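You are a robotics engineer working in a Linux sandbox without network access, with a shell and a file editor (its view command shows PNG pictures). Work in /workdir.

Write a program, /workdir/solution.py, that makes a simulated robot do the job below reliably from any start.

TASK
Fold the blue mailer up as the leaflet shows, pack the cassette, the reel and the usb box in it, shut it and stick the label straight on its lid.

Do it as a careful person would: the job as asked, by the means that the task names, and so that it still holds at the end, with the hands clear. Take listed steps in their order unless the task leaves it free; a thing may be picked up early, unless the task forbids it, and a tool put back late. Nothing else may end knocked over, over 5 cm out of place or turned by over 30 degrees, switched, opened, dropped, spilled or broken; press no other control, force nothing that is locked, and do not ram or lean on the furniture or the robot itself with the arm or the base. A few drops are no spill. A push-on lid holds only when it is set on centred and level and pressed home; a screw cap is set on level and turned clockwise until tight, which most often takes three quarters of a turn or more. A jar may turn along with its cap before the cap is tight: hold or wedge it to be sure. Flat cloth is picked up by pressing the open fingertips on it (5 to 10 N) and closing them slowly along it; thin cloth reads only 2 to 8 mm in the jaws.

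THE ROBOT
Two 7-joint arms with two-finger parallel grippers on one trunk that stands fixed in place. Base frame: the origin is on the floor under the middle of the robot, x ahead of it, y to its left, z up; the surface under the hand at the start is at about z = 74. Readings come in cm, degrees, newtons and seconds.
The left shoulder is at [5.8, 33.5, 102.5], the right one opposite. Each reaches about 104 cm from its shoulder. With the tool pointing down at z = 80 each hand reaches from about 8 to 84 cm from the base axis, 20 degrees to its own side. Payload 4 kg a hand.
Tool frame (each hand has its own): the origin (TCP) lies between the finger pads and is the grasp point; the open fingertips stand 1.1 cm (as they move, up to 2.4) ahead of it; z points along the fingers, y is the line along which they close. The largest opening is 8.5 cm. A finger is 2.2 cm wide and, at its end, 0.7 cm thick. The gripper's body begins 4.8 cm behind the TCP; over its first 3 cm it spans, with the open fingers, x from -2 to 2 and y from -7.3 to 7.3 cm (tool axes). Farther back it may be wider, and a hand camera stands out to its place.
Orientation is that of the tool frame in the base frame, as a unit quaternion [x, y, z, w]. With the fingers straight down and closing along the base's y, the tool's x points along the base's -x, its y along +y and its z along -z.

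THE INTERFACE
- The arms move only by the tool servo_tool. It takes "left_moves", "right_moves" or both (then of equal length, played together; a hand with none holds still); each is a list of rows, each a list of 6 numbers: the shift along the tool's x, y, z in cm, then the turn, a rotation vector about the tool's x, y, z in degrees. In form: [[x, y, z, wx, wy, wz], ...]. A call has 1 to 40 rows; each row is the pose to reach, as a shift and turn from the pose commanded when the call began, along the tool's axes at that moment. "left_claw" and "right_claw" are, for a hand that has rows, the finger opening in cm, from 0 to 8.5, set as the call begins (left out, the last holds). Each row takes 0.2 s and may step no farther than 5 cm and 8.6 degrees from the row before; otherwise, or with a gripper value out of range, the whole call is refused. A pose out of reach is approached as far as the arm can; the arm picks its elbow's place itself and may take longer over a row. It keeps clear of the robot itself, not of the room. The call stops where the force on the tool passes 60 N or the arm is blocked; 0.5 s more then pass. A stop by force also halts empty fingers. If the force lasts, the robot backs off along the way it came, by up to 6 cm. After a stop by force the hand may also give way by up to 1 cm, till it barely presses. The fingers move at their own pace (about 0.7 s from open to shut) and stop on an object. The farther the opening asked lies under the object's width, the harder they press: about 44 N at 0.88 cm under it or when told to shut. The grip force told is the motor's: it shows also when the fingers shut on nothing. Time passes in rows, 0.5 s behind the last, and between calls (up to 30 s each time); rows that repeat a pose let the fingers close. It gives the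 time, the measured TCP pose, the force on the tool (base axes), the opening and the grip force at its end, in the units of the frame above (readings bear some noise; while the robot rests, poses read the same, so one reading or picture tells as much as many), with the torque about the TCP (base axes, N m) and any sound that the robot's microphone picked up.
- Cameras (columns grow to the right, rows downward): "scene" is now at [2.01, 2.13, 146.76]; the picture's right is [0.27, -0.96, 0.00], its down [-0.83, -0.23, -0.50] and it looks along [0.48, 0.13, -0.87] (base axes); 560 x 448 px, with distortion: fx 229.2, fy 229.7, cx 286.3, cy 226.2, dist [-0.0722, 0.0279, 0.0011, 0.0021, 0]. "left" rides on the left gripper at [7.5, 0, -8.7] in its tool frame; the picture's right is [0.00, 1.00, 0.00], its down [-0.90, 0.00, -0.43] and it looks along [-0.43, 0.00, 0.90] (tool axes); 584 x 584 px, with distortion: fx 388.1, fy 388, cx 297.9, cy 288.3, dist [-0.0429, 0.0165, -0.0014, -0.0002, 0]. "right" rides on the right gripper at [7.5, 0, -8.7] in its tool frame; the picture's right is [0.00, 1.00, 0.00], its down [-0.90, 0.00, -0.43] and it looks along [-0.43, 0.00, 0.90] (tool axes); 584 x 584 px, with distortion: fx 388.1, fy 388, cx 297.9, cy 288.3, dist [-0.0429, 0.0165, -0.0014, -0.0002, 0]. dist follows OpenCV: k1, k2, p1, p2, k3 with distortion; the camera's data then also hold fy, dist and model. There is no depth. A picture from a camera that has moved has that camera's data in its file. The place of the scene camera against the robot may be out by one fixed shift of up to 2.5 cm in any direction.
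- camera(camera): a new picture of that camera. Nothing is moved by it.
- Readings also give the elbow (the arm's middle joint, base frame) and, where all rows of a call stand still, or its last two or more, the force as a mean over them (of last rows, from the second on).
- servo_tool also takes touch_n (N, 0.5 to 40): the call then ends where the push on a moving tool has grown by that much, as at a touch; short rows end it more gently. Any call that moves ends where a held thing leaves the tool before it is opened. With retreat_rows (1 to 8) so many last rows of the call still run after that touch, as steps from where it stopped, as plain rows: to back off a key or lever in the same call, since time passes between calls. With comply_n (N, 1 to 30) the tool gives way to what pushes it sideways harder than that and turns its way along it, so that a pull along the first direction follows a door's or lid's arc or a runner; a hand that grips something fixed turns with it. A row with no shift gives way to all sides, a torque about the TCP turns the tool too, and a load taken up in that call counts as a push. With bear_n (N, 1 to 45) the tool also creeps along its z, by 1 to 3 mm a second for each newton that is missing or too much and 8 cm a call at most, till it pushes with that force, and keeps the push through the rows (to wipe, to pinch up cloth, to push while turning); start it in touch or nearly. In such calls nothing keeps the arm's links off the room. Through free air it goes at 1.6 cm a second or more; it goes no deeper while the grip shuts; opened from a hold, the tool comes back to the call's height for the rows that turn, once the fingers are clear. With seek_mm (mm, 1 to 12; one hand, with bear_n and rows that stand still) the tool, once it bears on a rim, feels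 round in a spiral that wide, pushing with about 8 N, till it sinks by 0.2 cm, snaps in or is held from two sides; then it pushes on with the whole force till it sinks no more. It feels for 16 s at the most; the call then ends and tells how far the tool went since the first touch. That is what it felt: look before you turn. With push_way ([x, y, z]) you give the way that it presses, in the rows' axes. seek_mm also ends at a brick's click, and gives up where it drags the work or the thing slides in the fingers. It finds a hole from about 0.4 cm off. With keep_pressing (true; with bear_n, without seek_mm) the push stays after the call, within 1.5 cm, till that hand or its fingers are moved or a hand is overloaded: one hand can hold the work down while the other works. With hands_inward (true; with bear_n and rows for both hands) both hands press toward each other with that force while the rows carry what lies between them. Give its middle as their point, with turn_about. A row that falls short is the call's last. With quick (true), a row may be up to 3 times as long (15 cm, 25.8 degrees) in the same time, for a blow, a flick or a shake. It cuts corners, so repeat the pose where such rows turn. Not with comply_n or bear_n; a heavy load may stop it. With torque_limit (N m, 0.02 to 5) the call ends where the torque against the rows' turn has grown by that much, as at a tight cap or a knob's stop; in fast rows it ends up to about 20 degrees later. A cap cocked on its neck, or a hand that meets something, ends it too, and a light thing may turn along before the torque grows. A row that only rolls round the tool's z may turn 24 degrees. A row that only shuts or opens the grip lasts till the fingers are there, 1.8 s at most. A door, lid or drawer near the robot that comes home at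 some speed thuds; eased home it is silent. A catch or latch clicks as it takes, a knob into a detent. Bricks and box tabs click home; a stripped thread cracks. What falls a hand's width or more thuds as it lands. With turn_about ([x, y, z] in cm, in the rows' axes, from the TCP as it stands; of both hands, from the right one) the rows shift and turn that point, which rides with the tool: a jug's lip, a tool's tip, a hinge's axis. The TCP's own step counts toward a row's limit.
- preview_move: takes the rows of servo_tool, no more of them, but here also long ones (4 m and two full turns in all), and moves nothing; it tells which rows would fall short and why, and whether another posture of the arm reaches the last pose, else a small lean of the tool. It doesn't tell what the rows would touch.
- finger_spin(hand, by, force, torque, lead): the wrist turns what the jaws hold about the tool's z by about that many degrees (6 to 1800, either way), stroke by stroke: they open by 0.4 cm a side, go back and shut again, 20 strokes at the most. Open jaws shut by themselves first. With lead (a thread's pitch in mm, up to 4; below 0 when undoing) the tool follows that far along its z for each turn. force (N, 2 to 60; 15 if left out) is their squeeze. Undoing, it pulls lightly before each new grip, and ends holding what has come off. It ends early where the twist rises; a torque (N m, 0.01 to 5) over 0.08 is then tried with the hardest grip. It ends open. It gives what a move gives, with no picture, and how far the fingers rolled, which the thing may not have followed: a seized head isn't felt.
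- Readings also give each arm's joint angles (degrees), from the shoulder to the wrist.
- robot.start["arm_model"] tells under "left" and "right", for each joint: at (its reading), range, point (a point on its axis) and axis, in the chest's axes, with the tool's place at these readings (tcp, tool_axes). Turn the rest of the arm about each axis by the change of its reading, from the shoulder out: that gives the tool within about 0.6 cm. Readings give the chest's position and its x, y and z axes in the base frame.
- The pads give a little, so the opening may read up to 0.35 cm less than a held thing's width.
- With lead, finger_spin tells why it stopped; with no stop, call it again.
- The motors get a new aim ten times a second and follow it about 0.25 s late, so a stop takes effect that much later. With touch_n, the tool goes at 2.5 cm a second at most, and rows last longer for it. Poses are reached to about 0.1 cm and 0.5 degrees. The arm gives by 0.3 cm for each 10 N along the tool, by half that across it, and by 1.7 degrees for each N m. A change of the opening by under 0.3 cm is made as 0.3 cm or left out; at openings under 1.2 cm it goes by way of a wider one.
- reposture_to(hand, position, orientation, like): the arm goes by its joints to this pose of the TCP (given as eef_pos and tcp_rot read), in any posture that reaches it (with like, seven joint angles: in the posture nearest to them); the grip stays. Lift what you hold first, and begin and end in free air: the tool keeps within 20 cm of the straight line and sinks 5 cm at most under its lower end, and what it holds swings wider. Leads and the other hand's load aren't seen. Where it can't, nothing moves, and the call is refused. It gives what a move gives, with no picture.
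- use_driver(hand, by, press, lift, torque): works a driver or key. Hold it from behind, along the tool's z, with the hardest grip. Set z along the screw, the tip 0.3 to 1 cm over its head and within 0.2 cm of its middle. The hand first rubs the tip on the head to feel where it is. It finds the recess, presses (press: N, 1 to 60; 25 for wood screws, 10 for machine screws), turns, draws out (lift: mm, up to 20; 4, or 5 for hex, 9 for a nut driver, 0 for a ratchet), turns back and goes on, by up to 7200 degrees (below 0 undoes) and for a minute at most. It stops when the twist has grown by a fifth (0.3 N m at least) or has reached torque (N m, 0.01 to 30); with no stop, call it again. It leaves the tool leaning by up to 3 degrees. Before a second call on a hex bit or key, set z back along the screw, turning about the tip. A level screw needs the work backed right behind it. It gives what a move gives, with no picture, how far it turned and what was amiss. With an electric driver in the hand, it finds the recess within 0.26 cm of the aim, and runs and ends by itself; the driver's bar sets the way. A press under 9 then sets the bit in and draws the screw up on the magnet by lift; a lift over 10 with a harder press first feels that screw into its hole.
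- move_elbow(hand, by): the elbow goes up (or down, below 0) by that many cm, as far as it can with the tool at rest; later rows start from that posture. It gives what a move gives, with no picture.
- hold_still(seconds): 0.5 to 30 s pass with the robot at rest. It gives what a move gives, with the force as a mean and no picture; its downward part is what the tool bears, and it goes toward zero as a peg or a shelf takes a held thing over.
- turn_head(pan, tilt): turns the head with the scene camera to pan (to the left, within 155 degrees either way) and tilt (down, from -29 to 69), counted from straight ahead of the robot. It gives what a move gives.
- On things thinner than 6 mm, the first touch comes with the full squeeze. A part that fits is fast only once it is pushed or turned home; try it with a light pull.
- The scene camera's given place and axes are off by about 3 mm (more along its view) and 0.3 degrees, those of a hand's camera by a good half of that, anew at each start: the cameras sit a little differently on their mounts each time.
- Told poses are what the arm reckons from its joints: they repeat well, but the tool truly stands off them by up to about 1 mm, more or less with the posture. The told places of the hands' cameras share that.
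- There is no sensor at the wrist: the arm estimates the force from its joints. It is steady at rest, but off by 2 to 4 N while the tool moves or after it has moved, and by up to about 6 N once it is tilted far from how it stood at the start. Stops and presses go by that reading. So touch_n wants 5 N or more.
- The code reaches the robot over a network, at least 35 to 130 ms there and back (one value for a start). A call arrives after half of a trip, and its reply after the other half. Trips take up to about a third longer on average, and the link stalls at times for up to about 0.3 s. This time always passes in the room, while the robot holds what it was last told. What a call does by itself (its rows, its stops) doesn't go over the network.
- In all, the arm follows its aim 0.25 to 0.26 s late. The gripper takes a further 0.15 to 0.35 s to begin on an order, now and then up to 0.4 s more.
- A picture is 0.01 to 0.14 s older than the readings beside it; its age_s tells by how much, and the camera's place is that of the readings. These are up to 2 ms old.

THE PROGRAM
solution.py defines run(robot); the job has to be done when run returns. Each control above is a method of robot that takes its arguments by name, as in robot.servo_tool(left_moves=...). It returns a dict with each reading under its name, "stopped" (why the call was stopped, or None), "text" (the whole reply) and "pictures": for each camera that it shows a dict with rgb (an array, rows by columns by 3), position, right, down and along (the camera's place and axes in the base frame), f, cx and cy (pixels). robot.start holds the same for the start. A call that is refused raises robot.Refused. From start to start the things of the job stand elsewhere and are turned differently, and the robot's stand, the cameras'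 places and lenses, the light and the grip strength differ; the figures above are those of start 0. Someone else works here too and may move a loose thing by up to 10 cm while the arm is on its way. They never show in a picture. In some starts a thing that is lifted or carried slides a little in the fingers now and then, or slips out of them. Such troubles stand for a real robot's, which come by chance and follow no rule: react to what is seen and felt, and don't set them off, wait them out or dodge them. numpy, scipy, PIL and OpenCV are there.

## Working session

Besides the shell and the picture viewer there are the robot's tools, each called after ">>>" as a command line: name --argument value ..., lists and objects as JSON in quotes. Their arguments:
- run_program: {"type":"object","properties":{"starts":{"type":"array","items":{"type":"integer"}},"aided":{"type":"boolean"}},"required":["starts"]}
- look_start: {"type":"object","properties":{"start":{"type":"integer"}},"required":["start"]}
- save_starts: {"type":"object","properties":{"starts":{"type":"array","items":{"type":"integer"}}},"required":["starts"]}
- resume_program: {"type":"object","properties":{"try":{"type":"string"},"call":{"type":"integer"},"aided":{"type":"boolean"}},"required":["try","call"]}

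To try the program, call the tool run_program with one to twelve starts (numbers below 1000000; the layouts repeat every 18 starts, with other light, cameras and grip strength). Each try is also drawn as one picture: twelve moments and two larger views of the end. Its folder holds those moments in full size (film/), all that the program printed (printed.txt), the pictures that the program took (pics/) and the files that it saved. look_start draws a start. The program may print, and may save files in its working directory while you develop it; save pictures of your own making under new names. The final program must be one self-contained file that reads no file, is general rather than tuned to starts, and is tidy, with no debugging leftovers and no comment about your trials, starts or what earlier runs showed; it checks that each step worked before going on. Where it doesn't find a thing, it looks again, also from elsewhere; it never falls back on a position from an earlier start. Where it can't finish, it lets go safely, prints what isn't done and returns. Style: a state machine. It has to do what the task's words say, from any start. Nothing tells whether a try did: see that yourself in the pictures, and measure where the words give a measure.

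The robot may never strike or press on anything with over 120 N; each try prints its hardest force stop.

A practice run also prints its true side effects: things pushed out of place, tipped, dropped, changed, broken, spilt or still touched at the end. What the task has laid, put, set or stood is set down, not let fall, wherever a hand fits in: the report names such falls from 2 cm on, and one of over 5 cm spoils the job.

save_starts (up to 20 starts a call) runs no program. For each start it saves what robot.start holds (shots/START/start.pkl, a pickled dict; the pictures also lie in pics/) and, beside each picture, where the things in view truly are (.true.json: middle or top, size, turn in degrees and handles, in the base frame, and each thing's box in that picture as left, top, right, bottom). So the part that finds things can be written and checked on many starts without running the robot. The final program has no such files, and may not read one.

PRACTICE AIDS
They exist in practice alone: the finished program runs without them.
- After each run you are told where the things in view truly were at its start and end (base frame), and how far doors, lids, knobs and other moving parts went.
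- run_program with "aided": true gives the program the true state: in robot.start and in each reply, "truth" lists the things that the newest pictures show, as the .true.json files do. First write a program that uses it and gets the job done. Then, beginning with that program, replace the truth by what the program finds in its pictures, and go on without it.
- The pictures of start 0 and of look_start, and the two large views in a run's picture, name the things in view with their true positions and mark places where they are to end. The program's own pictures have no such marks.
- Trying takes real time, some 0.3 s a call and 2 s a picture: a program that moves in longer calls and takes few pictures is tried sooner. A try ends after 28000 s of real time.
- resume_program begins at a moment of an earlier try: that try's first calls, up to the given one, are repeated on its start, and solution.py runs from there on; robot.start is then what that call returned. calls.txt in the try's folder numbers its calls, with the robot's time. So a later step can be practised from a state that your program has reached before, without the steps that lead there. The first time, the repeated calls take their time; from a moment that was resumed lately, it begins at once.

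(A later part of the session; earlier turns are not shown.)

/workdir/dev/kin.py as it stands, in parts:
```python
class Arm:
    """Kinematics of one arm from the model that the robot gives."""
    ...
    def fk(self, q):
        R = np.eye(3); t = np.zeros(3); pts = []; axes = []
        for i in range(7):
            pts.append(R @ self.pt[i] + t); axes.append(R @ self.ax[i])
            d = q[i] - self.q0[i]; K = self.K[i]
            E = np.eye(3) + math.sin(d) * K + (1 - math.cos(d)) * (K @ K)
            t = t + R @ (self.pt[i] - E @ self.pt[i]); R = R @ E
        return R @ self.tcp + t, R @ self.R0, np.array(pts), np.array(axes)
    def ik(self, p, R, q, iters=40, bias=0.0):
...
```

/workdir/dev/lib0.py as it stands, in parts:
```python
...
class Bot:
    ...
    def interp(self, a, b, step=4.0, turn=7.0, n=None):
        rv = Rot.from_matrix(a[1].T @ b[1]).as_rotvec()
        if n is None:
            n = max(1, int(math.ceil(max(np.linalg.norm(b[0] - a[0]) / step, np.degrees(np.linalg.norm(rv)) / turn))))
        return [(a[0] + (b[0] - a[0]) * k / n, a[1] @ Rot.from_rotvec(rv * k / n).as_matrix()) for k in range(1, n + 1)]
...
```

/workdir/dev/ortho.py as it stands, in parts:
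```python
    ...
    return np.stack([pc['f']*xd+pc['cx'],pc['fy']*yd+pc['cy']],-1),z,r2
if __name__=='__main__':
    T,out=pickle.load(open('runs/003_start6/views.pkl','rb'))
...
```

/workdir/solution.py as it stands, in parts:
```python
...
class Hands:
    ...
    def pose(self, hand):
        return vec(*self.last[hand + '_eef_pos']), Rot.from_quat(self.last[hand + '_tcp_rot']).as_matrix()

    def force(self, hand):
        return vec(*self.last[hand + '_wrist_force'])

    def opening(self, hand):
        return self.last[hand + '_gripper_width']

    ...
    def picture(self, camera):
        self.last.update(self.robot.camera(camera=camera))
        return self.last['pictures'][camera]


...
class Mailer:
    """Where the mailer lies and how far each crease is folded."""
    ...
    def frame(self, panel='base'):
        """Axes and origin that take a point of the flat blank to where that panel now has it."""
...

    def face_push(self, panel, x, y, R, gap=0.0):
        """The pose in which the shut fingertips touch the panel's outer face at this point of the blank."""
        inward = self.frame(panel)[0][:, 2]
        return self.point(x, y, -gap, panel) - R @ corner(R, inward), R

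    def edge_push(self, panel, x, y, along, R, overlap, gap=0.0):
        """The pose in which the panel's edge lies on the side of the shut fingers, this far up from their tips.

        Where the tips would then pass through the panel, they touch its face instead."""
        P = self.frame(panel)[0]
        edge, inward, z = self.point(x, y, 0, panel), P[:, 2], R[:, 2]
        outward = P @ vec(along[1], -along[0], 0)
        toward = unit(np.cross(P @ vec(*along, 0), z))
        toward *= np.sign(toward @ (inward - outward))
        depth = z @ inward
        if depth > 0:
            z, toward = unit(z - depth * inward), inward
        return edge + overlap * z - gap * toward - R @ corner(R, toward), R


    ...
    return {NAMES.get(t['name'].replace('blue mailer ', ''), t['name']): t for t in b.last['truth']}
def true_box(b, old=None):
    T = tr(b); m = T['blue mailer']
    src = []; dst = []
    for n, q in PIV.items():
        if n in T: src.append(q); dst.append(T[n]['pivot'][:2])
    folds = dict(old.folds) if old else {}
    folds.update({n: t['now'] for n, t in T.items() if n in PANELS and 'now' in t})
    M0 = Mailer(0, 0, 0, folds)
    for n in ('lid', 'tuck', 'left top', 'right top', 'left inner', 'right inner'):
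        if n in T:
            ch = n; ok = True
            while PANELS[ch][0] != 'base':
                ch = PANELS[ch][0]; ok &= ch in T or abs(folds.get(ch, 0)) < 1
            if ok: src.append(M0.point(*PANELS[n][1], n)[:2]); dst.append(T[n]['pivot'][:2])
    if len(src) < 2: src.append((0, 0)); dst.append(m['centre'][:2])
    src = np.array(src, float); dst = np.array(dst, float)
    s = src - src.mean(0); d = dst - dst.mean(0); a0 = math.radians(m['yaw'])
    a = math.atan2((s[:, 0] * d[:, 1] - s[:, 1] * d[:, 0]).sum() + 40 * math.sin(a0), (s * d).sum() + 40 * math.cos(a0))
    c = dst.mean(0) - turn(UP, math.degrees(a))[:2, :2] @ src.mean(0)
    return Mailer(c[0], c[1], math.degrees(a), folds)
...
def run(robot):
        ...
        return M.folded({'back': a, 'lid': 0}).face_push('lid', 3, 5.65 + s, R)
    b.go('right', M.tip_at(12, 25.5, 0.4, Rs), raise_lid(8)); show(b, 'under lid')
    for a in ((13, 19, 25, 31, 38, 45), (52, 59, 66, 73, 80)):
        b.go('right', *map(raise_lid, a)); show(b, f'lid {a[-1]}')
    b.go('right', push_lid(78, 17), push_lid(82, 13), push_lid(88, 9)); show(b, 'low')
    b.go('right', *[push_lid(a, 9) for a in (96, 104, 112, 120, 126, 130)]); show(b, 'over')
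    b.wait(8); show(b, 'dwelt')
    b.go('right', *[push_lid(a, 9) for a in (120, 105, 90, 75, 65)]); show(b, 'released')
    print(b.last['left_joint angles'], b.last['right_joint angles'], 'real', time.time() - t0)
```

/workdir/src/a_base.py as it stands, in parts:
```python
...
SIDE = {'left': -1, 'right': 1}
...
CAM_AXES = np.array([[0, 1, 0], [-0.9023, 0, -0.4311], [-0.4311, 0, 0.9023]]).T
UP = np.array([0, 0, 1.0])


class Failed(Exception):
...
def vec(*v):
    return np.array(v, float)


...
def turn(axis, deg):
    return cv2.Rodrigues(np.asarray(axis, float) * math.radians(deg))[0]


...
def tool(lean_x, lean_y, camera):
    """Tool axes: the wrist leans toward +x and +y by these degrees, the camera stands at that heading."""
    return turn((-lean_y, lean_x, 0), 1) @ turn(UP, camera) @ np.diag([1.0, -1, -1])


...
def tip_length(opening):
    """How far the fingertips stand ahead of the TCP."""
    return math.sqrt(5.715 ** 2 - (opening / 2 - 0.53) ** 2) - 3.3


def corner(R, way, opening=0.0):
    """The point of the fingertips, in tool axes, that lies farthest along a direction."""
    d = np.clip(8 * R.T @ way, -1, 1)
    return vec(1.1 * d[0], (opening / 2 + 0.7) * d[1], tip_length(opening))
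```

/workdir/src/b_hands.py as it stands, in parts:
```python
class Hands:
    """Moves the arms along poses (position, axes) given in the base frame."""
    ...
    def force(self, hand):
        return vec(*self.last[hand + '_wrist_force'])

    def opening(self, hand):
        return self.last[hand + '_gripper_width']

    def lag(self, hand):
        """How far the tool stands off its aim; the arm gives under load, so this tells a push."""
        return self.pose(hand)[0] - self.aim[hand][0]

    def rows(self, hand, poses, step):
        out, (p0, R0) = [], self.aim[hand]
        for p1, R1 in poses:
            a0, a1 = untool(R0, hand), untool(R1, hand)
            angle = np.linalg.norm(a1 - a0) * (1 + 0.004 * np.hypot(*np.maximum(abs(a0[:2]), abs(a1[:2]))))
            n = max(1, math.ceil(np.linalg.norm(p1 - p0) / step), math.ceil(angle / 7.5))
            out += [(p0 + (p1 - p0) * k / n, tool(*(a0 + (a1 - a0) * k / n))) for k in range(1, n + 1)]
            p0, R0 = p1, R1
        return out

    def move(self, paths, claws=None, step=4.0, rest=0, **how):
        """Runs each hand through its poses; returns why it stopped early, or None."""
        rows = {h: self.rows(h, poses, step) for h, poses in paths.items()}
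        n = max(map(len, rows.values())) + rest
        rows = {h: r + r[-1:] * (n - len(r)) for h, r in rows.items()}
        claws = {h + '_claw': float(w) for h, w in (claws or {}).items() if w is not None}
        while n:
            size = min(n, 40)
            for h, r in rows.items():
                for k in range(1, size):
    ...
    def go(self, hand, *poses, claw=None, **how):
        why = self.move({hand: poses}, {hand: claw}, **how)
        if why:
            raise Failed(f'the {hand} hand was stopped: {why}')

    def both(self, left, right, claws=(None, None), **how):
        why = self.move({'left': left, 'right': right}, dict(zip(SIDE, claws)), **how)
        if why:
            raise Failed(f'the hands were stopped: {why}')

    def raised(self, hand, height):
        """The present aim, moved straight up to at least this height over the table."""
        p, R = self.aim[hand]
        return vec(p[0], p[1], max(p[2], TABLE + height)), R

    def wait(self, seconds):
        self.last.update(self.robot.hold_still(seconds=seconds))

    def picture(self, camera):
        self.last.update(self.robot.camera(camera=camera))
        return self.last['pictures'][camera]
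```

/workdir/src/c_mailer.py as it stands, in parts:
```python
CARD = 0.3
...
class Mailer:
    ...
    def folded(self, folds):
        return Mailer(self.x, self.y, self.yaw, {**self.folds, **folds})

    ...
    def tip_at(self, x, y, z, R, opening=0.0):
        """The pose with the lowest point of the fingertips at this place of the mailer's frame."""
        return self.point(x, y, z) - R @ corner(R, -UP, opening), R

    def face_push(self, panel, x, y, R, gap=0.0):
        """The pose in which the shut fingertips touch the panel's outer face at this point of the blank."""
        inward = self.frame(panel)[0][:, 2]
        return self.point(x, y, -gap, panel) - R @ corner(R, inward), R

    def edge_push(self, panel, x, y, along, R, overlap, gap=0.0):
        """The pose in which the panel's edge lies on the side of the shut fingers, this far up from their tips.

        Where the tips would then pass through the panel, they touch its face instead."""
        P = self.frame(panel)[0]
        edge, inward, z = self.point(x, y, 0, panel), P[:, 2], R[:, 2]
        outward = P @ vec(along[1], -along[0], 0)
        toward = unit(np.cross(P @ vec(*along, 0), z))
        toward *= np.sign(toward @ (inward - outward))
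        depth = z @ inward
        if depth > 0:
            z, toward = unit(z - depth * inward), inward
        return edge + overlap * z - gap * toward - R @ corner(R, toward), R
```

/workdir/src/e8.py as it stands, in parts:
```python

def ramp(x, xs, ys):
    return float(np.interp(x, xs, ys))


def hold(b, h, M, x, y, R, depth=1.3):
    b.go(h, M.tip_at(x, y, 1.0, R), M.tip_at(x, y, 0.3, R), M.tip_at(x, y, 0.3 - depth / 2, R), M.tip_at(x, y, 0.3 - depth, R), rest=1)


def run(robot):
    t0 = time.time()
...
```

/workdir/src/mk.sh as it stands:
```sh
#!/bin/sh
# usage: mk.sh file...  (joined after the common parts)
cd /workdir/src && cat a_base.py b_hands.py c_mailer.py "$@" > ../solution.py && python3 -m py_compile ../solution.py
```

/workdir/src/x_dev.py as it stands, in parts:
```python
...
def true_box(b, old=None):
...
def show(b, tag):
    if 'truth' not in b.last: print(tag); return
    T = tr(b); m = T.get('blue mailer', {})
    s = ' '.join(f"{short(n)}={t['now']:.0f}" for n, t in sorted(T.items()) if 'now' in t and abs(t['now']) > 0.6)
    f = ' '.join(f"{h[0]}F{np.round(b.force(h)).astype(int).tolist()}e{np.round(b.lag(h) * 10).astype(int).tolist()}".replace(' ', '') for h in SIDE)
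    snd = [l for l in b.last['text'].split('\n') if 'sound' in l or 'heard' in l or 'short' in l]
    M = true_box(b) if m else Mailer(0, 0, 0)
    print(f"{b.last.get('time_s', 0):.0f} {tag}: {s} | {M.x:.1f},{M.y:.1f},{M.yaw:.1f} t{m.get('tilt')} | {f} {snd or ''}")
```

```bash
cd /workdir/src && cat > fake.py <<'EOF'
"""Offline stand-in: checks rows, reach and clearances of a program (dev only)."""
import pickle, sys, math, numpy as np, cv2, runpy
from scipy.spatial.transform import Rotation as Rot
from scipy.spatial import cKDTree
def unit(v): v=np.asarray(v,float); return v/np.linalg.norm(v)
exec(open('/workdir/dev/kin.py').read())
def boxpts(x0,x1,y0,y1,z0,z1,d=0.8):
    g=[np.linspace(a,b,max(2,int((b-a)/d)+2)) for a,b in((x0,x1),(y0,y1),(z0,z1))]
    P=np.stack(np.meshgrid(*g,indexing='ij'),-1); m=np.ones(P.shape[:3],bool); m[1:-1,1:-1,1:-1]=False
    return P[m]
_c={}
def cloud(w):
    w=round(w,1)
    if w in _c: return _c[w]
    tip=math.sqrt(5.715**2-(w/2-0.53)**2)-3.3; out={}
    yk,zk=np.interp(w,[0,4,8.5],[6.2,6.7,7.4]),np.interp(w,[0,4,8.5],[-6.1,-7,-8.8])
    for s,n in((1,'+'),(-1,'-')):
        out['pad'+n]=boxpts(-1.1,1.1,w/2,w/2+.75,tip-3.7,tip,0.5)*[1,s,1]
        line=[(w/2+1,tip-3.6),(w/2+2.7,tip-4.1),(w/2+3.1,tip-4.6),(yk,zk+.4),(yk-.5,zk-.6),(3.9,-8.8)]
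        L=np.vstack([np.linspace(a,b,7) for a,b in zip(line,line[1:])])
        inner=np.linspace((w/2+.5,tip-3.6),(1.3,-7),7)
        out['link'+n]=np.vstack([[(x,s*y,z) for y,z in L for x in(-1.4,0,1.4)],[(x,s*y,z) for y,z in inner for x in(-2,0,2)]])
    out['palm']=np.vstack([boxpts(-1.8,1.8,-2,2,-6,-4.7),boxpts(-1.8,1.8,-3.8,3.8,-9.5,-7.5)])
    out['body']=np.array([(3.9*math.cos(a),3.9*math.sin(a),z) for a in np.linspace(0,6.28,25) for z in np.arange(-9.7,-30,-1.0)])
    out['cam']=boxpts(6.7,10.2,-1.6,1.6,-11.5,-8); out['vis']=boxpts(3,8.5,-4.5,4.5,-17,-13.5); out['box']=boxpts(-5.2,-3.9,-2,2,-12,-8)
    u=np.random.RandomState(0).randn(300,3); out['wrist']=6*u/np.linalg.norm(u,axis=1)[:,None]+[0,0,-31]
    names=np.concatenate([[k]*len(v) for k,v in out.items()]); _c[w]=np.vstack(list(out.values())),names
    return _c[w]
def poly_dist(P,poly):
    a=poly; b=np.roll(poly,-1,0); e=b-a; d=P[:,None,:2]-a; t=np.clip((d*e).sum(-1)/(e*e).sum(-1),0,1)
    dist=np.linalg.norm(d-t[...,None]*e,axis=-1).min(1); cr=e[:,0]*d[...,1]-e[:,1]*d[...,0]
    inside=(cr>=0).all(1)|(cr<=0).all(1); dz=np.abs(P[:,2]-.15)-.15
    return np.where(inside,dz,np.hypot(dist,np.maximum(dz,0)))
def clearance(G,M,p,R,w):
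    C,names=cloud(w); W=C@R.T+p; out={}
    for n,(par,at,ax,poly) in G['PANELS'].items():
        F,t=M.frame(n); d=poly_dist((W-t)@F,poly)
        for m in (np.char.startswith(names,'pad'),~np.char.startswith(names,'pad')):
            i=np.flatnonzero(m)[d[m].argmin()]; out[n,names[i]]=d[i]
    m=~np.char.startswith(names,'pad'); i=np.flatnonzero(m)[W[m,2].argmin()]; out['table',names[i]]=W[i,2]-74
    return out
class Fake:
    class Refused(Exception): pass
    def __init__(s,G,start,M):
        s.G=G; s.start=pickle.load(open(f'/workdir/shots/{start}/start.pkl','rb')); s.M=M; s.t=0
        s.arm={h:Arm(s.start['arm_model'][h],np.array(s.start['chest position'])) for h in('left','right')}
        s.q={h:s.arm[h].q0.copy() for h in s.arm}; s.w={h:8.5 for h in s.arm}
        s.pose={h:(np.array(s.start[h+'_eef_pos']),Rot.from_quat(s.start[h+'_tcp_rot']).as_matrix()) for h in s.arm}
        s.log={}; s.states={}
    def reply(s):
        r={'stopped':None,'text':'','time_s':s.t,'pictures':{}}
        for h,(p,R) in s.pose.items():
            r.update({h+'_eef_pos':p,h+'_tcp_rot':Rot.from_matrix(R).as_quat(),h+'_wrist_force':[0,0,0],h+'_gripper_width':s.w[h],h+'_joint angles':np.degrees(s.q[h]).round().tolist(),h+'_grip_force':0})
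        return r
    def note(s,k,v):
        s.log[k]=min(s.log.get(k,1e9),v)
    def servo_tool(s,**a):
        base=dict(s.pose); n=len(a.get('left_moves') or a['right_moves']); s.t+=0.2*n+0.6
        for h in s.arm:
            if a.get(h+'_claw') is not None: s.w[h]=a[h+'_claw']
        for i in range(n):
            for h in s.arm:
                if h+'_moves' not in a: continue
                r=np.array(a[h+'_moves'][i]); p0,R0=base[h]; p=p0+R0@r[:3]; R=R0@Rot.from_rotvec(r[3:],degrees=True).as_matrix()
                dp=np.linalg.norm(p-s.pose[h][0]); da=np.degrees(Rot.from_matrix(R.T@s.pose[h][1]).magnitude())
                if dp>5 or da>8.6: print('   ROW TOO LONG',h,dp,da)
                s.pose[h]=p,R
                q,e=s.arm[h].ik(p,R,s.q[h],iters=25,bias=0.15); q,e=s.arm[h].ik(p,R,q); s.q[h]=q
                if e>0.01: s.note((h,'UNREACHED',''),-e)
                lim=s.arm[h].lim; m=np.degrees(np.minimum(q-lim[:,0],lim[:,1]-q)); j=m.argmin(); s.note((h,'joint',str(j+1)),m[j]/10)
                wr=p-31*R[:,2]; d=np.linalg.norm(wr-s.arm[h].pt[1]); s.note((h,'far',''),(73-d)/3); s.note((h,'near',''),(d-28)/3); s.note((h,'pole',''),(np.hypot(*wr[:2])-14)/3)
                k=tuple(np.round(p,2))
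                if k in s.states: s.M=s.states[k]; s.keyed=True
                else: s.keyed=False
            W={}
            for h in s.arm:
                p,R=s.pose[h]; W[h]=cloud(s.w[h])[0]@R.T+p
                for k,d in clearance(s.G,s.M,p,R,s.w[h]).items(): s.note((h,*k),d)
            d,j=cKDTree(W['left']).query(W['right']); i=d.argmin(); s.note(('hands',cloud(s.w['left'])[1][j[i]],cloud(s.w['right'])[1][i]),d[i]-1)
        return s.reply()
    def hold_still(s,seconds): s.t+=seconds; return s.reply()
    def camera(s,camera): return {'pictures':{camera:None}}
    def report(s,tag):
        print(f'{s.t:.0f} {tag}:',', '.join(f"{k[0][0]}:{k[1]}/{k[2]} {v:.1f}" for k,v in sorted(s.log.items()) if v<(-0.25 if k[2].startswith('pad') else 0.8)))
        s.log={}
def main(start,x,y,yaw,folds=None,entry='run'):
    G=runpy.run_path('/workdir/solution.py'); G=G['run'].__globals__; Mailer=G['Mailer']
    f=Fake(G,start,Mailer(x,y,yaw,folds))
    for name in('tip_at','face_push','edge_push'):
        def wrapf(fn):
            def g(self,*a,**k):
                r=fn(self,*a,**k); f.states[tuple(np.round(r[0],2))]=self; return r
            return g
        setattr(Mailer,name,wrapf(getattr(Mailer,name)))
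    G['FAKE']=f; G['show']=lambda b,tag: f.report(tag)
    G['true_box']=lambda b,old=None: Mailer(x,y,yaw,old.folds if old else folds)
    G[entry](f); f.report('end')
if __name__=='__main__':
    main(6,*map(float,sys.argv[1:4]),eval(sys.argv[4]) if len(sys.argv)>4 else None)
EOF
python3 - <<'EOF'
import sys; sys.path.insert(0,'/workdir/src')
from fake import *
s=pickle.load(open('/workdir/shots/9/start.pkl','rb'))
np.set_printoptions(precision=3,suppress=True)
for h,p in (('right',(64,1,76.4)),('right',(56,-1,76.4)),('left',(42,3.5,76.4)),('right',(42,-3,76.4))):
    a=Arm(s['arm_model'][h],np.array(s['chest position'])); R=np.diag([-1.,1,-1])
    q,e=a.ik(np.array(p),R,a.q0,80); pc,Rc,pts,ax=a.fk(q); J=np.cross(ax,pc-pts).T
    for k2 in (1,2,4):
        C=J@np.diag([1,1,1,1,k2,k2,k2])@J.T/75000
        print(h,np.degrees(q).round(),k2,C[2],C[0],C[2]/C[2,2])
EOF
```

```text
right [ 15.  74. -53.  46.  52.  76. 129.] 1 [0.028 0.015 0.065] [ 0.06  -0.032  0.028] [0.423 0.236 1.   ]
right [ 15.  74. -53.  46.  52.  76. 129.] 2 [0.028 0.015 0.065] [ 0.072 -0.032  0.028] [0.423 0.236 1.   ]
right [ 15.  74. -53.  46.  52.  76. 129.] 4 [0.028 0.015 0.065] [ 0.097 -0.031  0.028] [0.423 0.237 1.   ]
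right [ 10.  66. -52.  72.  52.  66. 116.] 1 [0.024 0.018 0.051] [ 0.062 -0.024  0.024] [0.468 0.362 1.   ]
right [ 10.  66. -52.  72.  52.  66. 116.] 2 [0.024 0.018 0.051] [ 0.073 -0.023  0.024] [0.468 0.362 1.   ]
right [ 10.  66. -52.  72.  52.  66. 116.] 4 [0.024 0.018 0.051] [ 0.095 -0.021  0.024] [0.468 0.363 1.   ]
left [ 23.  46. -26. 102.  30.  39. 115.] 1 [ 0.021 -0.019  0.032] [0.064 0.005 0.021] [ 0.648 -0.6    1.   ]
left [ 23.  46. -26. 102.  30.  39. 115.] 2 [ 0.021 -0.019  0.032] [0.07  0.002 0.021] [ 0.647 -0.6    1.   ]
left [ 23.  46. -26. 102.  30.  39. 115.] 4 [ 0.021 -0.019  0.032] [ 0.083 -0.004  0.021] [ 0.647 -0.6    1.   ]
right [ 10.  55. -49. 101.  53.  51.  96.] 1 [0.017 0.019 0.03 ] [ 0.06  -0.009  0.017] [0.551 0.613 1.   ]
right [ 10.  55. -49. 101.  53.  51.  96.] 2 [0.017 0.019 0.03 ] [ 0.068 -0.009  0.017] [0.55  0.613 1.   ]
right [ 10.  55. -49. 101.  53.  51.  96.] 4 [0.017 0.019 0.03 ] [ 0.083 -0.008  0.017] [0.55  0.613 1.   ]
```

```bash
cd /workdir/src && python3 - <<'EOF'
s=open('b_hands.py').read()
s=s.replace('''    def lag(self, hand):
        """How far the tool stands off its aim; the arm gives under load, so this tells a push."""
        return self.pose(hand)[0] - self.aim[hand][0]
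''','''    def lag(self, hand):
        return self.pose(hand)[0] - self.aim[hand][0]

    def softness(self, hand):
        """The matrix that takes a force on the fingertips to how far the arm's joints let them give."""
        model = self.robot.start['arm_model'][hand]
        R, t, points, axes = np.eye(3), np.zeros(3), [], []
        for now, then, point, axis in zip(self.last[hand + '_joint angles'], model['at'], model['point'], model['axis']):
            points.append(R @ point + t)
            axes.append(R @ axis)
            E = turn(unit(axis), now - then)
            R, t = R @ E, t + R @ (point - E @ point)
        J = np.cross(axes, R @ model['tcp'] + t - np.array(points)).T
        return J @ np.diag(1 / JOINT_STIFFNESS) @ J.T

    def load(self, hand):
        """The force on the tool, told from how far it stands off its aim."""
        return np.linalg.solve(self.softness(hand), self.lag(hand))

    def pushing(self, hand, pose, force):
        """The aim that makes the tool, stopped at this pose, push with this force."""
        return pose[0] + self.softness(hand) @ force, pose[1]
''')
open('b_hands.py','w').write(s)
s=open('a_base.py').read()
s=s.replace("UP = np.array([0, 0, 1.0])\n","UP = np.array([0, 0, 1.0])\nJOINT_STIFFNESS = np.array([60e3] * 4 + [40e3] * 3)\n")
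open('a_base.py','w').write(s)
s=open('c_mailer.py').read()
s=s.replace('''    def face_push(self, panel, x, y, R, gap=0.0):
        """The pose in which the shut fingertips touch the panel's outer face at this point of the blank."""
        inward = self.frame(panel)[0][:, 2]
        return self.point(x, y, -gap, panel) - R @ corner(R, inward), R
''','''    def way(self, x, y, z=0.0):
        return turn(UP, self.yaw) @ vec(x, y, z)

    def face_push(self, panel, x, y, R, gap=0.0, tip=None):
        """The pose in which the fingertips touch the panel's outer face at this point of the blank."""
        if tip is None:
            tip = corner(R, self.frame(panel)[0][:, 2])
        return self.point(x, y, -gap, panel) - R @ tip, R
''')
s=s.replace("along, R, overlap, gap=0.0):","along, R, overlap, gap=0.0, opening=0.0):").replace("R @ corner(R, toward), R","R @ corner(R, toward, opening), R")
open('c_mailer.py','w').write(s)
s=open('x_dev.py').read()
s=s.replace('''e{np.round(b.lag(h) * 10).astype(int).tolist()}''','''L{np.round(b.load(h)).astype(int).tolist()}''')
s=s.replace("    M = true_box(b) if m","    for h in SIDE: LOG.append((h, b.last[h + '_joint angles'], b.lag(h), b.force(h), b.last[h + '_torque']))\n    M = true_box(b) if m")
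s+='''LOG = []
def savelog():
    import pickle; pickle.dump(LOG, open('log.pkl', 'wb'))
'''
open('x_dev.py','w').write(s)
s=open('a_base.py').read()
s+='''

def ramp(x, xs, ys):
    return float(np.interp(x, xs, ys))


def other(hand):
    return 'left' if hand == 'right' else 'right'
'''
open('a_base.py','w').write(s)
EOF
cat > e10.py <<'EOF'


class Job:
    def __init__(self, robot):
        self.b = Hands(robot)
        self.M = true_box(self.b)

    def sync(self, **folds):
        self.M = true_box(self.b, self.M.folded({k.replace('_', ' '): v for k, v in folds.items()}))

    def hold(self, hand, x, y, R, force=22, brace=(0, 0), via=()):
        b, M = self.b, self.M
        b.go(hand, *via, M.tip_at(x, y, 0.9, R))
        on = M.tip_at(x, y, CARD, R)
        b.go(hand, on, b.pushing(hand, on, M.way(0, 0, -force / 2)), b.pushing(hand, on, M.way(*brace, -force)), rest=1)

    def let_go(self, hand, *via):
        p, R = self.b.pose(hand)
        self.b.go(hand, (p, R), (p + 1.5 * UP, R), *via)

    def pry(self, hand, edge, inward, R, force, angles):
        """edge(a): pose at the edge; pushes with the force, then follows."""
        b = self.b
        start = edge(0)
        b.go(hand, (start[0] - 1.5 * inward + 1.5 * UP, R), (start[0] - 1.0 * inward - 0.1 * UP, R))
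        extra = b.softness(hand) @ (force * inward - 2 * UP)
        for _ in range(3):
            b.go(hand, (start[0] + extra, R), step=0.7, rest=1); show(b, 'pry')
            short = force - (-b.load(hand) @ inward)
            if short < 2:
                break
            extra += b.softness(hand) @ ((short + 1) * inward)
        at = b.pose(hand)[0] - start[0]
        at[2] = 0
        b.go(hand, *[(edge(a)[0] + at + b.softness(hand) @ (force * inward), R) for a in angles], rest=4)
        return at

    def open_up(self):
        b, M = self.b, self.M
        far, near = M.tool(8, 0, 90), M.tool(0, 0)
        b.both([M.tip_at(-3.5, -14.2, 15, near), M.tip_at(-3.5, -14.2, 2, near)], [M.tip_at(16, 9, 24, far), M.tip_at(3, 9, 8, far)], (0, 0))
        self.hold('right', 3, 9, far, 26, (0, -4)); show(b, 'hold back')
        edge = lambda a: M.folded({'base': a}).edge_push('front', -3.5, -12.12, (1, 0), near, 0.05)
        at = self.pry('left', edge, M.way(0, 1), near, 12, (3, 8, 14, 20, 26, 31, 36, 42)); show(b, 'lift')
        R = M.tool(0, -30)
        arc = lambda a: self.M.folded({'front': a, 'back': 0}).edge_push('front', -3.5, -12.12, (1, 0), R, 2.0)
        b.go('left', M.tip_at(-3.5, -12, 12, near), M.tip_at(-3.5, -15, 11, near), M.tip_at(-3.5, -15, 4, R), M.tip_at(-3.5, -14, 0.2, R), arc(28), step=3); show(b, 'under')
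        self.let_go('right', M.tip_at(3, 9, 4, far), M.tip_at(4, 0, 4, far))
        self.hold('right', 4, 0, far); show(b, 'hold base')
        b.go('left', *map(arc, (35, 42, 50)), rest=2); show(b, 'front 50')
        self.sync(front=20, back=11)
        M = self.M
        b.go('left', arc(38), M.tip_at(-3.5, -16, 3, R), M.tip_at(-3.5, -14, 8, R), M.tip_at(-4, -3.3, 7, M.tool(-10, -41))); show(b, 'front free')

    def back_wall(self):
        b, M = self.b, self.M
        far, Rs = M.tool(8, 0, 90), M.tool(40, -5, 90)
        self.let_go('right', M.tip_at(4, 0, 4, far), M.tip_at(10, 10, 12, far), M.tip_at(13, 25.5, 12, Rs))
        self.hold('left', -4, -3.3, M.tool(-10, -41)); show(b, 'hold front')
        self.sync(); M = self.M

        def raise_lid(a):
            return M.folded({'back': a, 'lid': 0, 'tuck': 0}).edge_push('tuck', 7.8, 25, (0, 1), Rs, 2.0)

        def push_lid(a, s):
            R = M.tool(15, ramp(a, (80, 128), (36, 0)), 90)
            return M.folded({'back': a, 'lid': 0}).face_push('lid', 3, 5.65 + s, R)
        b.go('right', M.tip_at(12, 25.5, 0.4, Rs), raise_lid(9)); show(b, 'under lid')
        b.go('right', *map(raise_lid, (13, 19, 25, 31, 38, 45, 52, 59, 66, 73, 80))); show(b, 'lid 80')
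        b.go('right', push_lid(78, 17), push_lid(82, 13), push_lid(88, 9)); show(b, 'low')
        b.go('right', *[push_lid(a, 9) for a in (96, 104, 112, 120, 126, 131)]); show(b, 'over')
        b.wait(8); show(b, 'dwelt')
        b.go('right', *[push_lid(a, 9) for a in (120, 105, 90, 75, 62)]); show(b, 'released')
        self.sync(back=77)

    def front_wall(self):
        b, M = self.b, self.M
        R0 = M.tool(15, -25)
        b.go('right', M.tip_at(20, 14, 12, M.tool(15, 15, 90)), M.tip_at(26, 0, 14, M.tool(15, 0, 90)), M.tip_at(26, -8, 14, M.tool(10, 0, 180)), M.tip_at(20, -14, 12, M.tool(10, -10)))
        Rh = M.tool(-14, -3)
        self.let_go('left', M.tip_at(-4, -2, 2, M.tool(-10, -41)), M.tip_at(-3.5, 1.5, 2, Rh))
        self.hold('left', -3.5, 1.5, Rh); show(b, 'hold')
        self.sync(); M = self.M

        def arc(a):
            return M.folded({'front': a}).edge_push('front', 5, -12.12, (1, 0), M.tool(15, -ramp(a, (90, 125), (25, 5))), 1.6)
        b.go('right', M.tip_at(5, -15, 5, R0), M.tip_at(5, -14, 0.2, R0), arc(23), *map(arc, range(32, 132, 9))); show(b, 'front over')
        b.wait(8); show(b, 'dwelt')
        b.go('right', *map(arc, (115, 95, 75, 60)), M.tip_at(5, -12, 8, R0)); show(b, 'released')
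        self.sync(front=77)

    def ears(self, hand):
        b, s = self.b, SIDE[hand]
        for wall, t in (('front', -1), ('back', 1)):
            M, ear = self.M, f'{hand} {wall} ear'

            def arc(a):
                R = M.tool(s * (ramp(a, (30, 90), (45, 25)) if t > 0 else 20), t * ramp(a, (0, 90), (10, 0)))
                return M.folded({ear: a}).face_push(ear, s * 12.8, t * 8.4, R)
            p, R = arc(-25)
            b.go(hand, (p + M.way(s * 6, 0, 6), R), (p + M.way(s * 2, 0, 0), R), *map(arc, range(-25, 130, 13)), arc(134)); show(b, ear)
            b.wait(7); show(b, 'dwelt')
            b.go(hand, *map(arc, (115, 95, 75)), M.tip_at(s * 15, t * 2, 5, M.tool(s * 30, 0))); show(b, 'released')
            self.sync(**{ear: 77})

    def swap(self, hand, x, y):
        b, M, s = self.b, self.M, SIDE[hand]
        Rh = M.tool(s * 9, -8)
        self.let_go(other(hand), M.tip_at(-s * 3.5, 0, 10, M.tool(-s * 14, -3)), M.tip_at(-s * 20, -6, 12, M.tool(-s * 15, 0)))
        self.hold(hand, x, y, Rh, 25, via=[b.raised(hand, 12), M.tip_at(x, y, 10, Rh)]); show(b, 'swapped')
        self.sync()

    def side(self, hand):
        b, M, s = self.b, self.M, SIDE[hand]
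        outer, top, inner = (f'{hand} {n}' for n in ('outer', 'top', 'inner'))
        state = lambda a, g: M.folded({outer: a, top: g / 2, inner: g / 2})
        R = M.tool(0, 0, 90 + 90 * s)
        b.go(hand, M.tip_at(s * 25, 0, 9, M.tool(0, 0)), M.tip_at(s * 25, 0, 3, R))
        edge = lambda g: state(0, g).edge_push(inner, s * 22.7, 0, (0, s), R, 0.05)
        self.pry(hand, edge, M.way(-s, 0), R, 11, (5, 12, 20, 28, 36, 44, 52)); show(b, 'lifted')
        R0 = M.tool(0, 0)
        b.go(hand, M.tip_at(s * 25, 0, 6, R)); show(b, 'free')
        self.sync(**{top: 10, inner: 10}); M = self.M
        W = 6.0
        up = lambda a, g: state(a, g).edge_push(inner, s * 22.7, 0, (0, s), M.tool(s * ramp(a, (25, 80), (0, 20)), 0), 1.6, 0, W)
        p, _ = up(0, 20)
        b.go(hand, (p + M.way(s * 1.5, 0, 5), R0), (p + M.way(s * 1.5, 0, 0), R0), claw=W)
        b.go(hand, up(0, 20), up(4, 28), *[up(a, 35) for a in (12, 21, 30, 39, 48, 57)]); show(b, 'up 57')
        b.go(hand, *[up(a, 35) for a in (66, 75, 84, 92)]); show(b, 'up 92')

        def roll(g, w):
            R = M.tool(s * ramp(g, (100, 160), (20, 0)), 0)
            y = np.sign(R[:, 1] @ M.way(-s, 0))
            return state(ramp(g, (70, 100), (94, 90)), g).face_push(inner, s * 21.1, 0, R, tip=vec(0, y * (w / 2 + ramp(g, (70, 110), (0.7, 0))), tip_length(w)))
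        b.go(hand, *[roll(g, W) for g in (45, 57, 69, 81, 93)]); show(b, 'roll 93')
        b.go(hand, *[roll(g, W) for g in (103, 113)]); show(b, 'roll 113')
        for g, w in ((132, 4.8), (150, 3.6), (165, 2.5)):
            b.go(hand, roll(g - 8, w + 0.5), roll(g, w), claw=w, rest=1); show(b, f'roll {g}')
        p = M.point(s * 9.0, 0, 1.2 + 2.39)
        b.go(hand, (p, R0), claw=0.4, rest=4); show(b, f'shut {b.opening(hand)}')
        b.go(hand, (p, R0), claw=4, rest=3); show(b, 'open')
        b.go(hand, (p + 9 * UP, R0)); show(b, 'away')
        self.sync(**{outer: 90, top: 90, inner: 90})


def run(robot):
    t0 = time.time()
    j = Job(robot); b = j.b
    try:
        j.open_up()
        j.back_wall()
        j.front_wall()
        b.picture('scene')
        j.ears('right')
        j.swap('right', 3, -1.5)
        b.picture('scene')
        j.ears('left')
        j.side('left')
    finally:
        savelog()
        print('real', time.time() - t0)
EOF
./mk.sh x_dev.py e10.py; cd /tmp; time python3 /workdir/src/fake.py 45.4 0.3 -84.5
```

```text
10 hold back: 
12 pry: 
13 pry: 
15 pry: 
18 lift: 
21 under: l:pole/ 0.2
25 hold base: 
27 front 50: 
29 front free: h:pad-/link- 0.5, l:pole/ -0.2
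34 hold front: h:pad-/link- 0.5, l:front/link+ 0.5, l:near/ 0.7
36 under lid: l:front/link+ 0.5
39 lid 80: l:front/link+ 0.5, r:tuck/link- 0.3
42 low: l:front/link+ 0.5, r:UNREACHED/ -0.3, r:far/ -1.0, r:joint/4 0.0, r:joint/6 0.1, r:lid/link+ 0.2, r:tuck/box -0.0, r:tuck/link+ -0.0, r:tuck/link- -0.1
44 over: l:front/link+ 0.5
52 dwelt: 
54 released: l:front/link+ 0.5, r:UNREACHED/ -0.2, r:far/ -0.8, r:joint/4 0.0, r:joint/6 0.0, r:lid/link+ -0.1, r:right wing/link+ 0.7, r:tuck/body -0.1, r:tuck/box -0.1
67 hold: l:front/link+ 0.5, l:near/ 0.6, r:far/ -0.1, r:joint/6 0.3, r:lid/link- -0.1, r:near/ 0.4, r:right wing/link+ -0.1, r:right wing/link- 0.8, r:tuck/link- 0.5, r:tuck/palm -0.1
71 front over: l:front/link- 0.5, r:UNREACHED/ -0.0, r:joint/4 0.0, r:near/ -1.6
79 dwelt: 
81 released: r:joint/4 0.4, r:near/ -0.7
86 right front ear: r:joint/4 0.4, r:near/ -0.7, r:right front ear/link+ 0.8
93 dwelt: 
94 released: 
99 right back ear: r:right wing/box -0.0, r:right wing/link+ -0.1
106 dwelt: 
107 released: r:right wing/box 0.4
114 swapped: r:right front ear/link- -0.1
118 left front ear: l:joint/4 0.2, l:left front ear/link- 0.8, l:near/ -1.1, r:right front ear/link- -0.1
125 dwelt: 
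126 released: r:right front ear/link- -0.1
131 left back ear: l:left wing/box -0.0, l:left wing/link- -0.1, r:right front ear/link- -0.1
138 dwelt: 
139 released: l:left wing/box 0.4, r:right front ear/link- -0.1
146 pry: r:right front ear/link- -0.1
147 pry: r:right front ear/link- -0.1
148 pry: r:right front ear/link- -0.1
151 lifted: r:right front ear/link- -0.1
152 free: r:right front ear/link- -0.1
157 up 57: r:right front ear/link- -0.1
159 up 92: r:right front ear/link- -0.1
160 roll 93: r:left inner/link+ 0.5, r:right front ear/link- -0.1
161 roll 113: r:right front ear/link- -0.1
163 roll 132: h:link-/link+ 0.2, r:right front ear/link- -0.1
164 roll 150: h:link-/link+ 0.3, l:left back ear/link+ 0.4, l:left front ear/link+ 0.4, r:right front ear/link- -0.1
165 roll 165: h:link-/link+ 0.4, l:left back ear/link+ 0.1, l:left front ear/link+ 0.1, l:left outer/link+ 0.6, l:left top/link+ 0.7, r:right front ear/link- -0.1
167 shut 0.4: h:link-/link+ 0.3, l:left back ear/link+ 0.1, l:left front ear/link+ 0.1, l:left inner/link- 0.0, l:left outer/link+ 0.2, l:left top/link- 0.5, r:right front ear/link- -0.1
168 open: h:link-/link+ 0.1, r:right front ear/link- -0.1
169 away: r:right front ear/link- -0.1
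real 19.428241968154907
169 end: 
real	0m19.933s
user	0m19.311s
sys	0m0.724s
```

```bash
cd /workdir/src && python3 - <<'EOF'
s=open('e10.py').read()
s=s.replace("""            return M.folded({'back': a, 'lid': 0, 'tuck': 0}).edge_push('tuck', 7.8, 25, (0, 1), Rs, 2.0)""",
"""            R = M.tool(ramp(a, (20, 70), (40, 50)), ramp(a, (30, 80), (-5, 16)), 90)
            return M.folded({'back': a, 'lid': 0, 'tuck': 0}).edge_push('tuck', 7.8, 24.8, (0, 1), R, 2.0)""")
s=s.replace("""            R = M.tool(15, ramp(a, (80, 128), (36, 0)), 90)
            return M.folded({'back': a, 'lid': 0}).face_push('lid', 3, 5.65 + s, R)""","""            R = M.tool(50, ramp(a, (90, 128), (20, 0)), 90)
            return M.folded({'back': a, 'lid': 0}).face_push('lid', 6.5, 5.65 + s, R)""")
s=s.replace("push_lid(78, 17), push_lid(82, 13), push_lid(88, 9))","push_lid(86, 17), push_lid(90, 13), push_lid(94, 10))")
s=s.replace("push_lid(a, 9) for a in (96, 104,","push_lid(a, 10) for a in (102,")
s=s.replace("""        b.go('right', *[push_lid(a, 9) for a in (120, 105, 90, 75, 62)]); show(b, 'released')""",
"""        p, R = push_lid(90, 10)
        b.go('right', push_lid(120, 10), push_lid(105, 10), (p, R), (p + M.way(3, 5), R), (p + M.way(13, 6), R)); show(b, 'released')""")
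s=s.replace("b.go('right', M.tip_at(20, 14, 12, M.tool(15, 15, 90)), M.tip_at(26, 0, 14, M.tool(15, 0, 90)), M.tip_at(26, -8, 14, M.tool(10, 0, 180)), M.tip_at(20, -14, 12, M.tool(10, -10)))",
"b.go('right', M.tip_at(26, 2, 14, M.tool(15, 0, 90)), M.tip_at(24, -4, 14, M.tool(10, 0, 180)), M.tip_at(16, -8, 12, M.tool(5, 0)))")
s=s.replace("R0 = M.tool(15, -25)","R0 = M.tool(0, -18)")
s=s.replace("edge_push('front', 5, -12.12, (1, 0), M.tool(15, -ramp(a, (90, 125), (25, 5))), 1.6)","edge_push('front', 6, -12.12, (1, 0), M.tool(ramp(a, (30, 90), (0, 8)), -ramp(a, (90, 125), (18, 5))), 1.4)")
s=s.replace("M.tip_at(5, -15, 5, R0), M.tip_at(5, -14, 0.2, R0)","M.tip_at(6, -14.5, 5, R0), M.tip_at(6, -14.5, 0.2, R0)").replace("M.tip_at(5, -12, 8, R0)","M.tip_at(6, -12, 8, M.tool(0, -5))")
s=s.replace("Rh = M.tool(-14, -3)","Rh = M.tool(-14, 0)").replace("-3.5, 1.5","-4, 1.2")
s=s.replace("R = M.tool(s * (ramp(a, (30, 90), (45, 25)) if t > 0 else 20), t * ramp(a, (0, 90), (10, 0)))",
"R = M.tool(s * ramp(a, (30, 90), (45, 30)), ramp(a, (0, 60), (5, -10))) if t > 0 else M.tool(s * ramp(a, (0, 90), (8, 20)), 0)")
s=s.replace("M.tip_at(s * 15, t * 2, 5, M.tool(s * 30, 0))","M.tip_at(s * 16, 0, 4, M.tool(s * 30, -5))")
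s=s.replace("Rh = M.tool(s * 9, -8)","Rh = M.tool(s * 7, -10)").replace("j.swap('right', 3, -1.5)","j.swap('right', 2.5, -1.5)")
s=s.replace("p = M.point(s * 9.0, 0, 1.2 + 2.39)","p = M.point(s * 9.0, 0, 2.8 + 2.39)")
open('e10.py','w').write(s)
EOF
./mk.sh x_dev.py e10.py; cd /tmp; python3 /workdir/src/fake.py 45.4 0.3 -84.5 > f1.txt & cd /tmp;  python3 /workdir/src/fake.py 42.5 -3 -90 > f2.txt; wait; grep -v ': $' f1.txt; echo; grep -E 'near|far|UNR|pole|joint' f2.txt
```

```text
21 under: l:pole/ 0.2
29 front free: h:pad-/link- 0.5, l:pole/ -0.2
34 hold front: h:pad-/link- 0.5, l:front/link+ 0.5, l:near/ 0.7
36 under lid: l:front/link+ 0.5
39 lid 80: l:front/link+ 0.5, r:tuck/link- 0.4
40 low: l:front/link+ 0.5, r:lid/link- 0.5, r:right wing/link+ 0.3
42 over: l:front/link+ 0.5, r:lid/link- 0.8, r:right wing/link+ 0.4
52 released: l:front/link+ 0.5, r:lid/link- 0.5, r:right wing/link+ 0.3
65 hold: l:front/link+ 0.5, l:near/ 0.6
69 front over: l:front/link+ 0.1
84 right front ear: r:right front ear/link+ 0.4
96 right back ear: r:right front ear/link+ 0.8, r:right wing/link+ -0.1
111 swapped: r:right front ear/link- 0.0
115 left front ear: l:left front ear/link- 0.4, r:right front ear/link- 0.0
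124 released: r:right front ear/link- 0.0
128 left back ear: l:left front ear/link- 0.8, l:left wing/link- -0.1, r:right front ear/link- 0.0
137 released: r:right front ear/link- 0.0
143 pry: r:right front ear/link- 0.0
144 pry: r:right front ear/link- 0.0
146 pry: r:right front ear/link- 0.0
148 lifted: r:right front ear/link- 0.0
149 free: r:right front ear/link- 0.0
155 up 57: r:right front ear/link- 0.0
156 up 92: r:right front ear/link- 0.0
158 roll 93: h:pad-/link+ 0.2, r:left inner/link+ -0.0, r:right front ear/link- 0.0
159 roll 113: h:link-/link+ 0.1, h:pad-/link+ 0.6, r:right front ear/link- 0.0
160 roll 132: h:link-/link+ -0.5, r:right front ear/link- 0.0
161 roll 150: h:link-/link+ -0.5, l:left back ear/link+ 0.4, l:left front ear/link+ 0.4, r:right front ear/link- 0.0
163 roll 165: h:link-/link+ -0.4, l:left back ear/link+ 0.1, l:left front ear/link+ 0.1, l:left outer/link+ 0.6, l:left top/link+ 0.7, r:right front ear/link- 0.0
164 shut 0.4: h:link-/link+ 0.6, l:left back ear/link+ 0.5, l:left front ear/link+ 0.5, l:left inner/link- 0.1, l:left outer/link+ 0.2, l:left top/link- 0.4, r:right front ear/link- 0.0
166 open: h:link-/link+ -0.1, r:right front ear/link- 0.0
167 away: r:right front ear/link- 0.0
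real 18.694719314575195

21 under: l:pole/ -0.7
27 front 50: l:pole/ 0.3
29 front free: h:pad-/link- 0.5, l:pole/ -1.1
34 hold front: h:pad-/link- 0.5, l:front/link+ 0.6, l:near/ 0.6
65 hold: l:front/link+ 0.6, l:near/ 0.6
69 front over: l:front/link- 0.1, r:joint/4 0.7, r:near/ -0.0
79 released: r:near/ 0.3
```

```bash
cd /workdir/src && python3 - <<'EOF'
s=open('fake.py').read()
s=s.replace("        s.log[k]=min(s.log.get(k,1e9),v)","""        if v<s.log.get(k,1e9):
            s.log[k]=v; h=k[0] if k[0] in s.pose else 'left'; p,R=s.pose[h]; F,t=s.M.frame(); s.where[k]=np.round((p+2.39*R[:,2]-t)@F,1).tolist()""")
s=s.replace("s.log={}; s.states={}","s.log={}; s.states={}; s.where={}")
s=s.replace("""{k[2]} {v:.1f}" for""","""{k[2]} {v:.1f}{str(s.where[k]).replace(' ','') if v<0.3 else ''}" for""")
open('fake.py','w').write(s)
s=open('e10.py').read()
s=s.replace("Rh = M.tool(s * 7, -10)","Rh = M.tool(s * 8, -10, -90 + 30 * s)").replace("j.swap('right', 2.5, -1.5)","j.swap('right', 1.8, -1.5)")
open('e10.py','w').write(s)
EOF
./mk.sh x_dev.py e10.py; cd /tmp; python3 /workdir/src/fake.py 45.4 0.3 -84.5 | grep -v ': $' | tail -22
```

```text
96 right back ear: r:right front ear/link+ 0.8, r:right wing/link+ -0.1[11.8,9.1,2.8]
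112 swapped: r:front/link+ 0.4
116 left front ear: l:left front ear/link- 0.4, r:front/link+ 0.4
124 released: r:front/link+ 0.4
129 left back ear: l:left front ear/link- 0.8, l:left wing/link- -0.1[-11.8,9.1,2.8], r:front/link+ 0.4
137 released: r:front/link+ 0.4
144 pry: r:front/link+ 0.4
145 pry: r:front/link+ 0.4
146 pry: r:front/link+ 0.4
149 lifted: r:front/link+ 0.4
150 free: r:front/link+ 0.4
155 up 57: r:front/link+ 0.4
157 up 92: r:front/link+ 0.4
158 roll 93: r:front/link+ 0.4, r:left inner/link+ -0.0[1.7,-1.3,-0.5]
159 roll 113: h:link-/box 0.7, r:front/link+ 0.4, r:left inner/link+ 0.7
161 roll 132: h:link-/box 0.6, r:front/link+ 0.4
162 roll 150: h:link-/box 0.0[-8.0,0.0,2.7], l:left back ear/link+ 0.4, l:left front ear/link+ 0.4, r:front/link+ 0.4
163 roll 165: h:link-/box -0.1[-8.2,0.0,2.5], l:left back ear/link+ 0.1[-8.6,0.0,2.3], l:left front ear/link+ 0.1[-8.6,0.0,2.3], l:left outer/link+ 0.6, l:left top/link+ 0.7, r:front/link+ 0.4
165 shut 0.4: h:link-/box 0.7, l:left back ear/link+ 0.5, l:left front ear/link+ 0.5, l:left inner/link- 0.1[-9.0,0.0,2.8], l:left outer/link+ 0.2[-9.0,0.0,2.8], l:left top/link- 0.4, r:front/link+ 0.4
166 open: h:link-/box 0.4, r:front/link+ 0.4
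167 away: h:link-/box 0.8, r:front/link+ 0.4
real 17.897315502166748
```

```bash
cd /workdir/src && python3 - <<'EOF'
s=open('e10.py').read()
s=s.replace("            def arc(a):\n                R = M.tool(s * ramp(a, (30, 90)","            def arc(a, gap=0):\n                R = M.tool(s * ramp(a, (30, 90)")
s=s.replace("face_push(ear, s * 12.8, t * 8.4, R)","face_push(ear, s * ramp(a, (20, 60), (13.2, 12.8)), t * 8.4, R, gap)")
s=s.replace("p, R = arc(-25)","p, R = arc(0, 2.0)").replace("*map(arc, range(-25, 130, 13))","(p, R), *map(arc, range(0, 130, 13))")
s=s.replace("M.tool(s * 8, -10, -90 + 30 * s)","M.tool(s * 10, -10, -90 + 30 * s)")
open('e10.py','w').write(s)
EOF
./mk.sh x_dev.py e10.py
```

```text
(no output)
```

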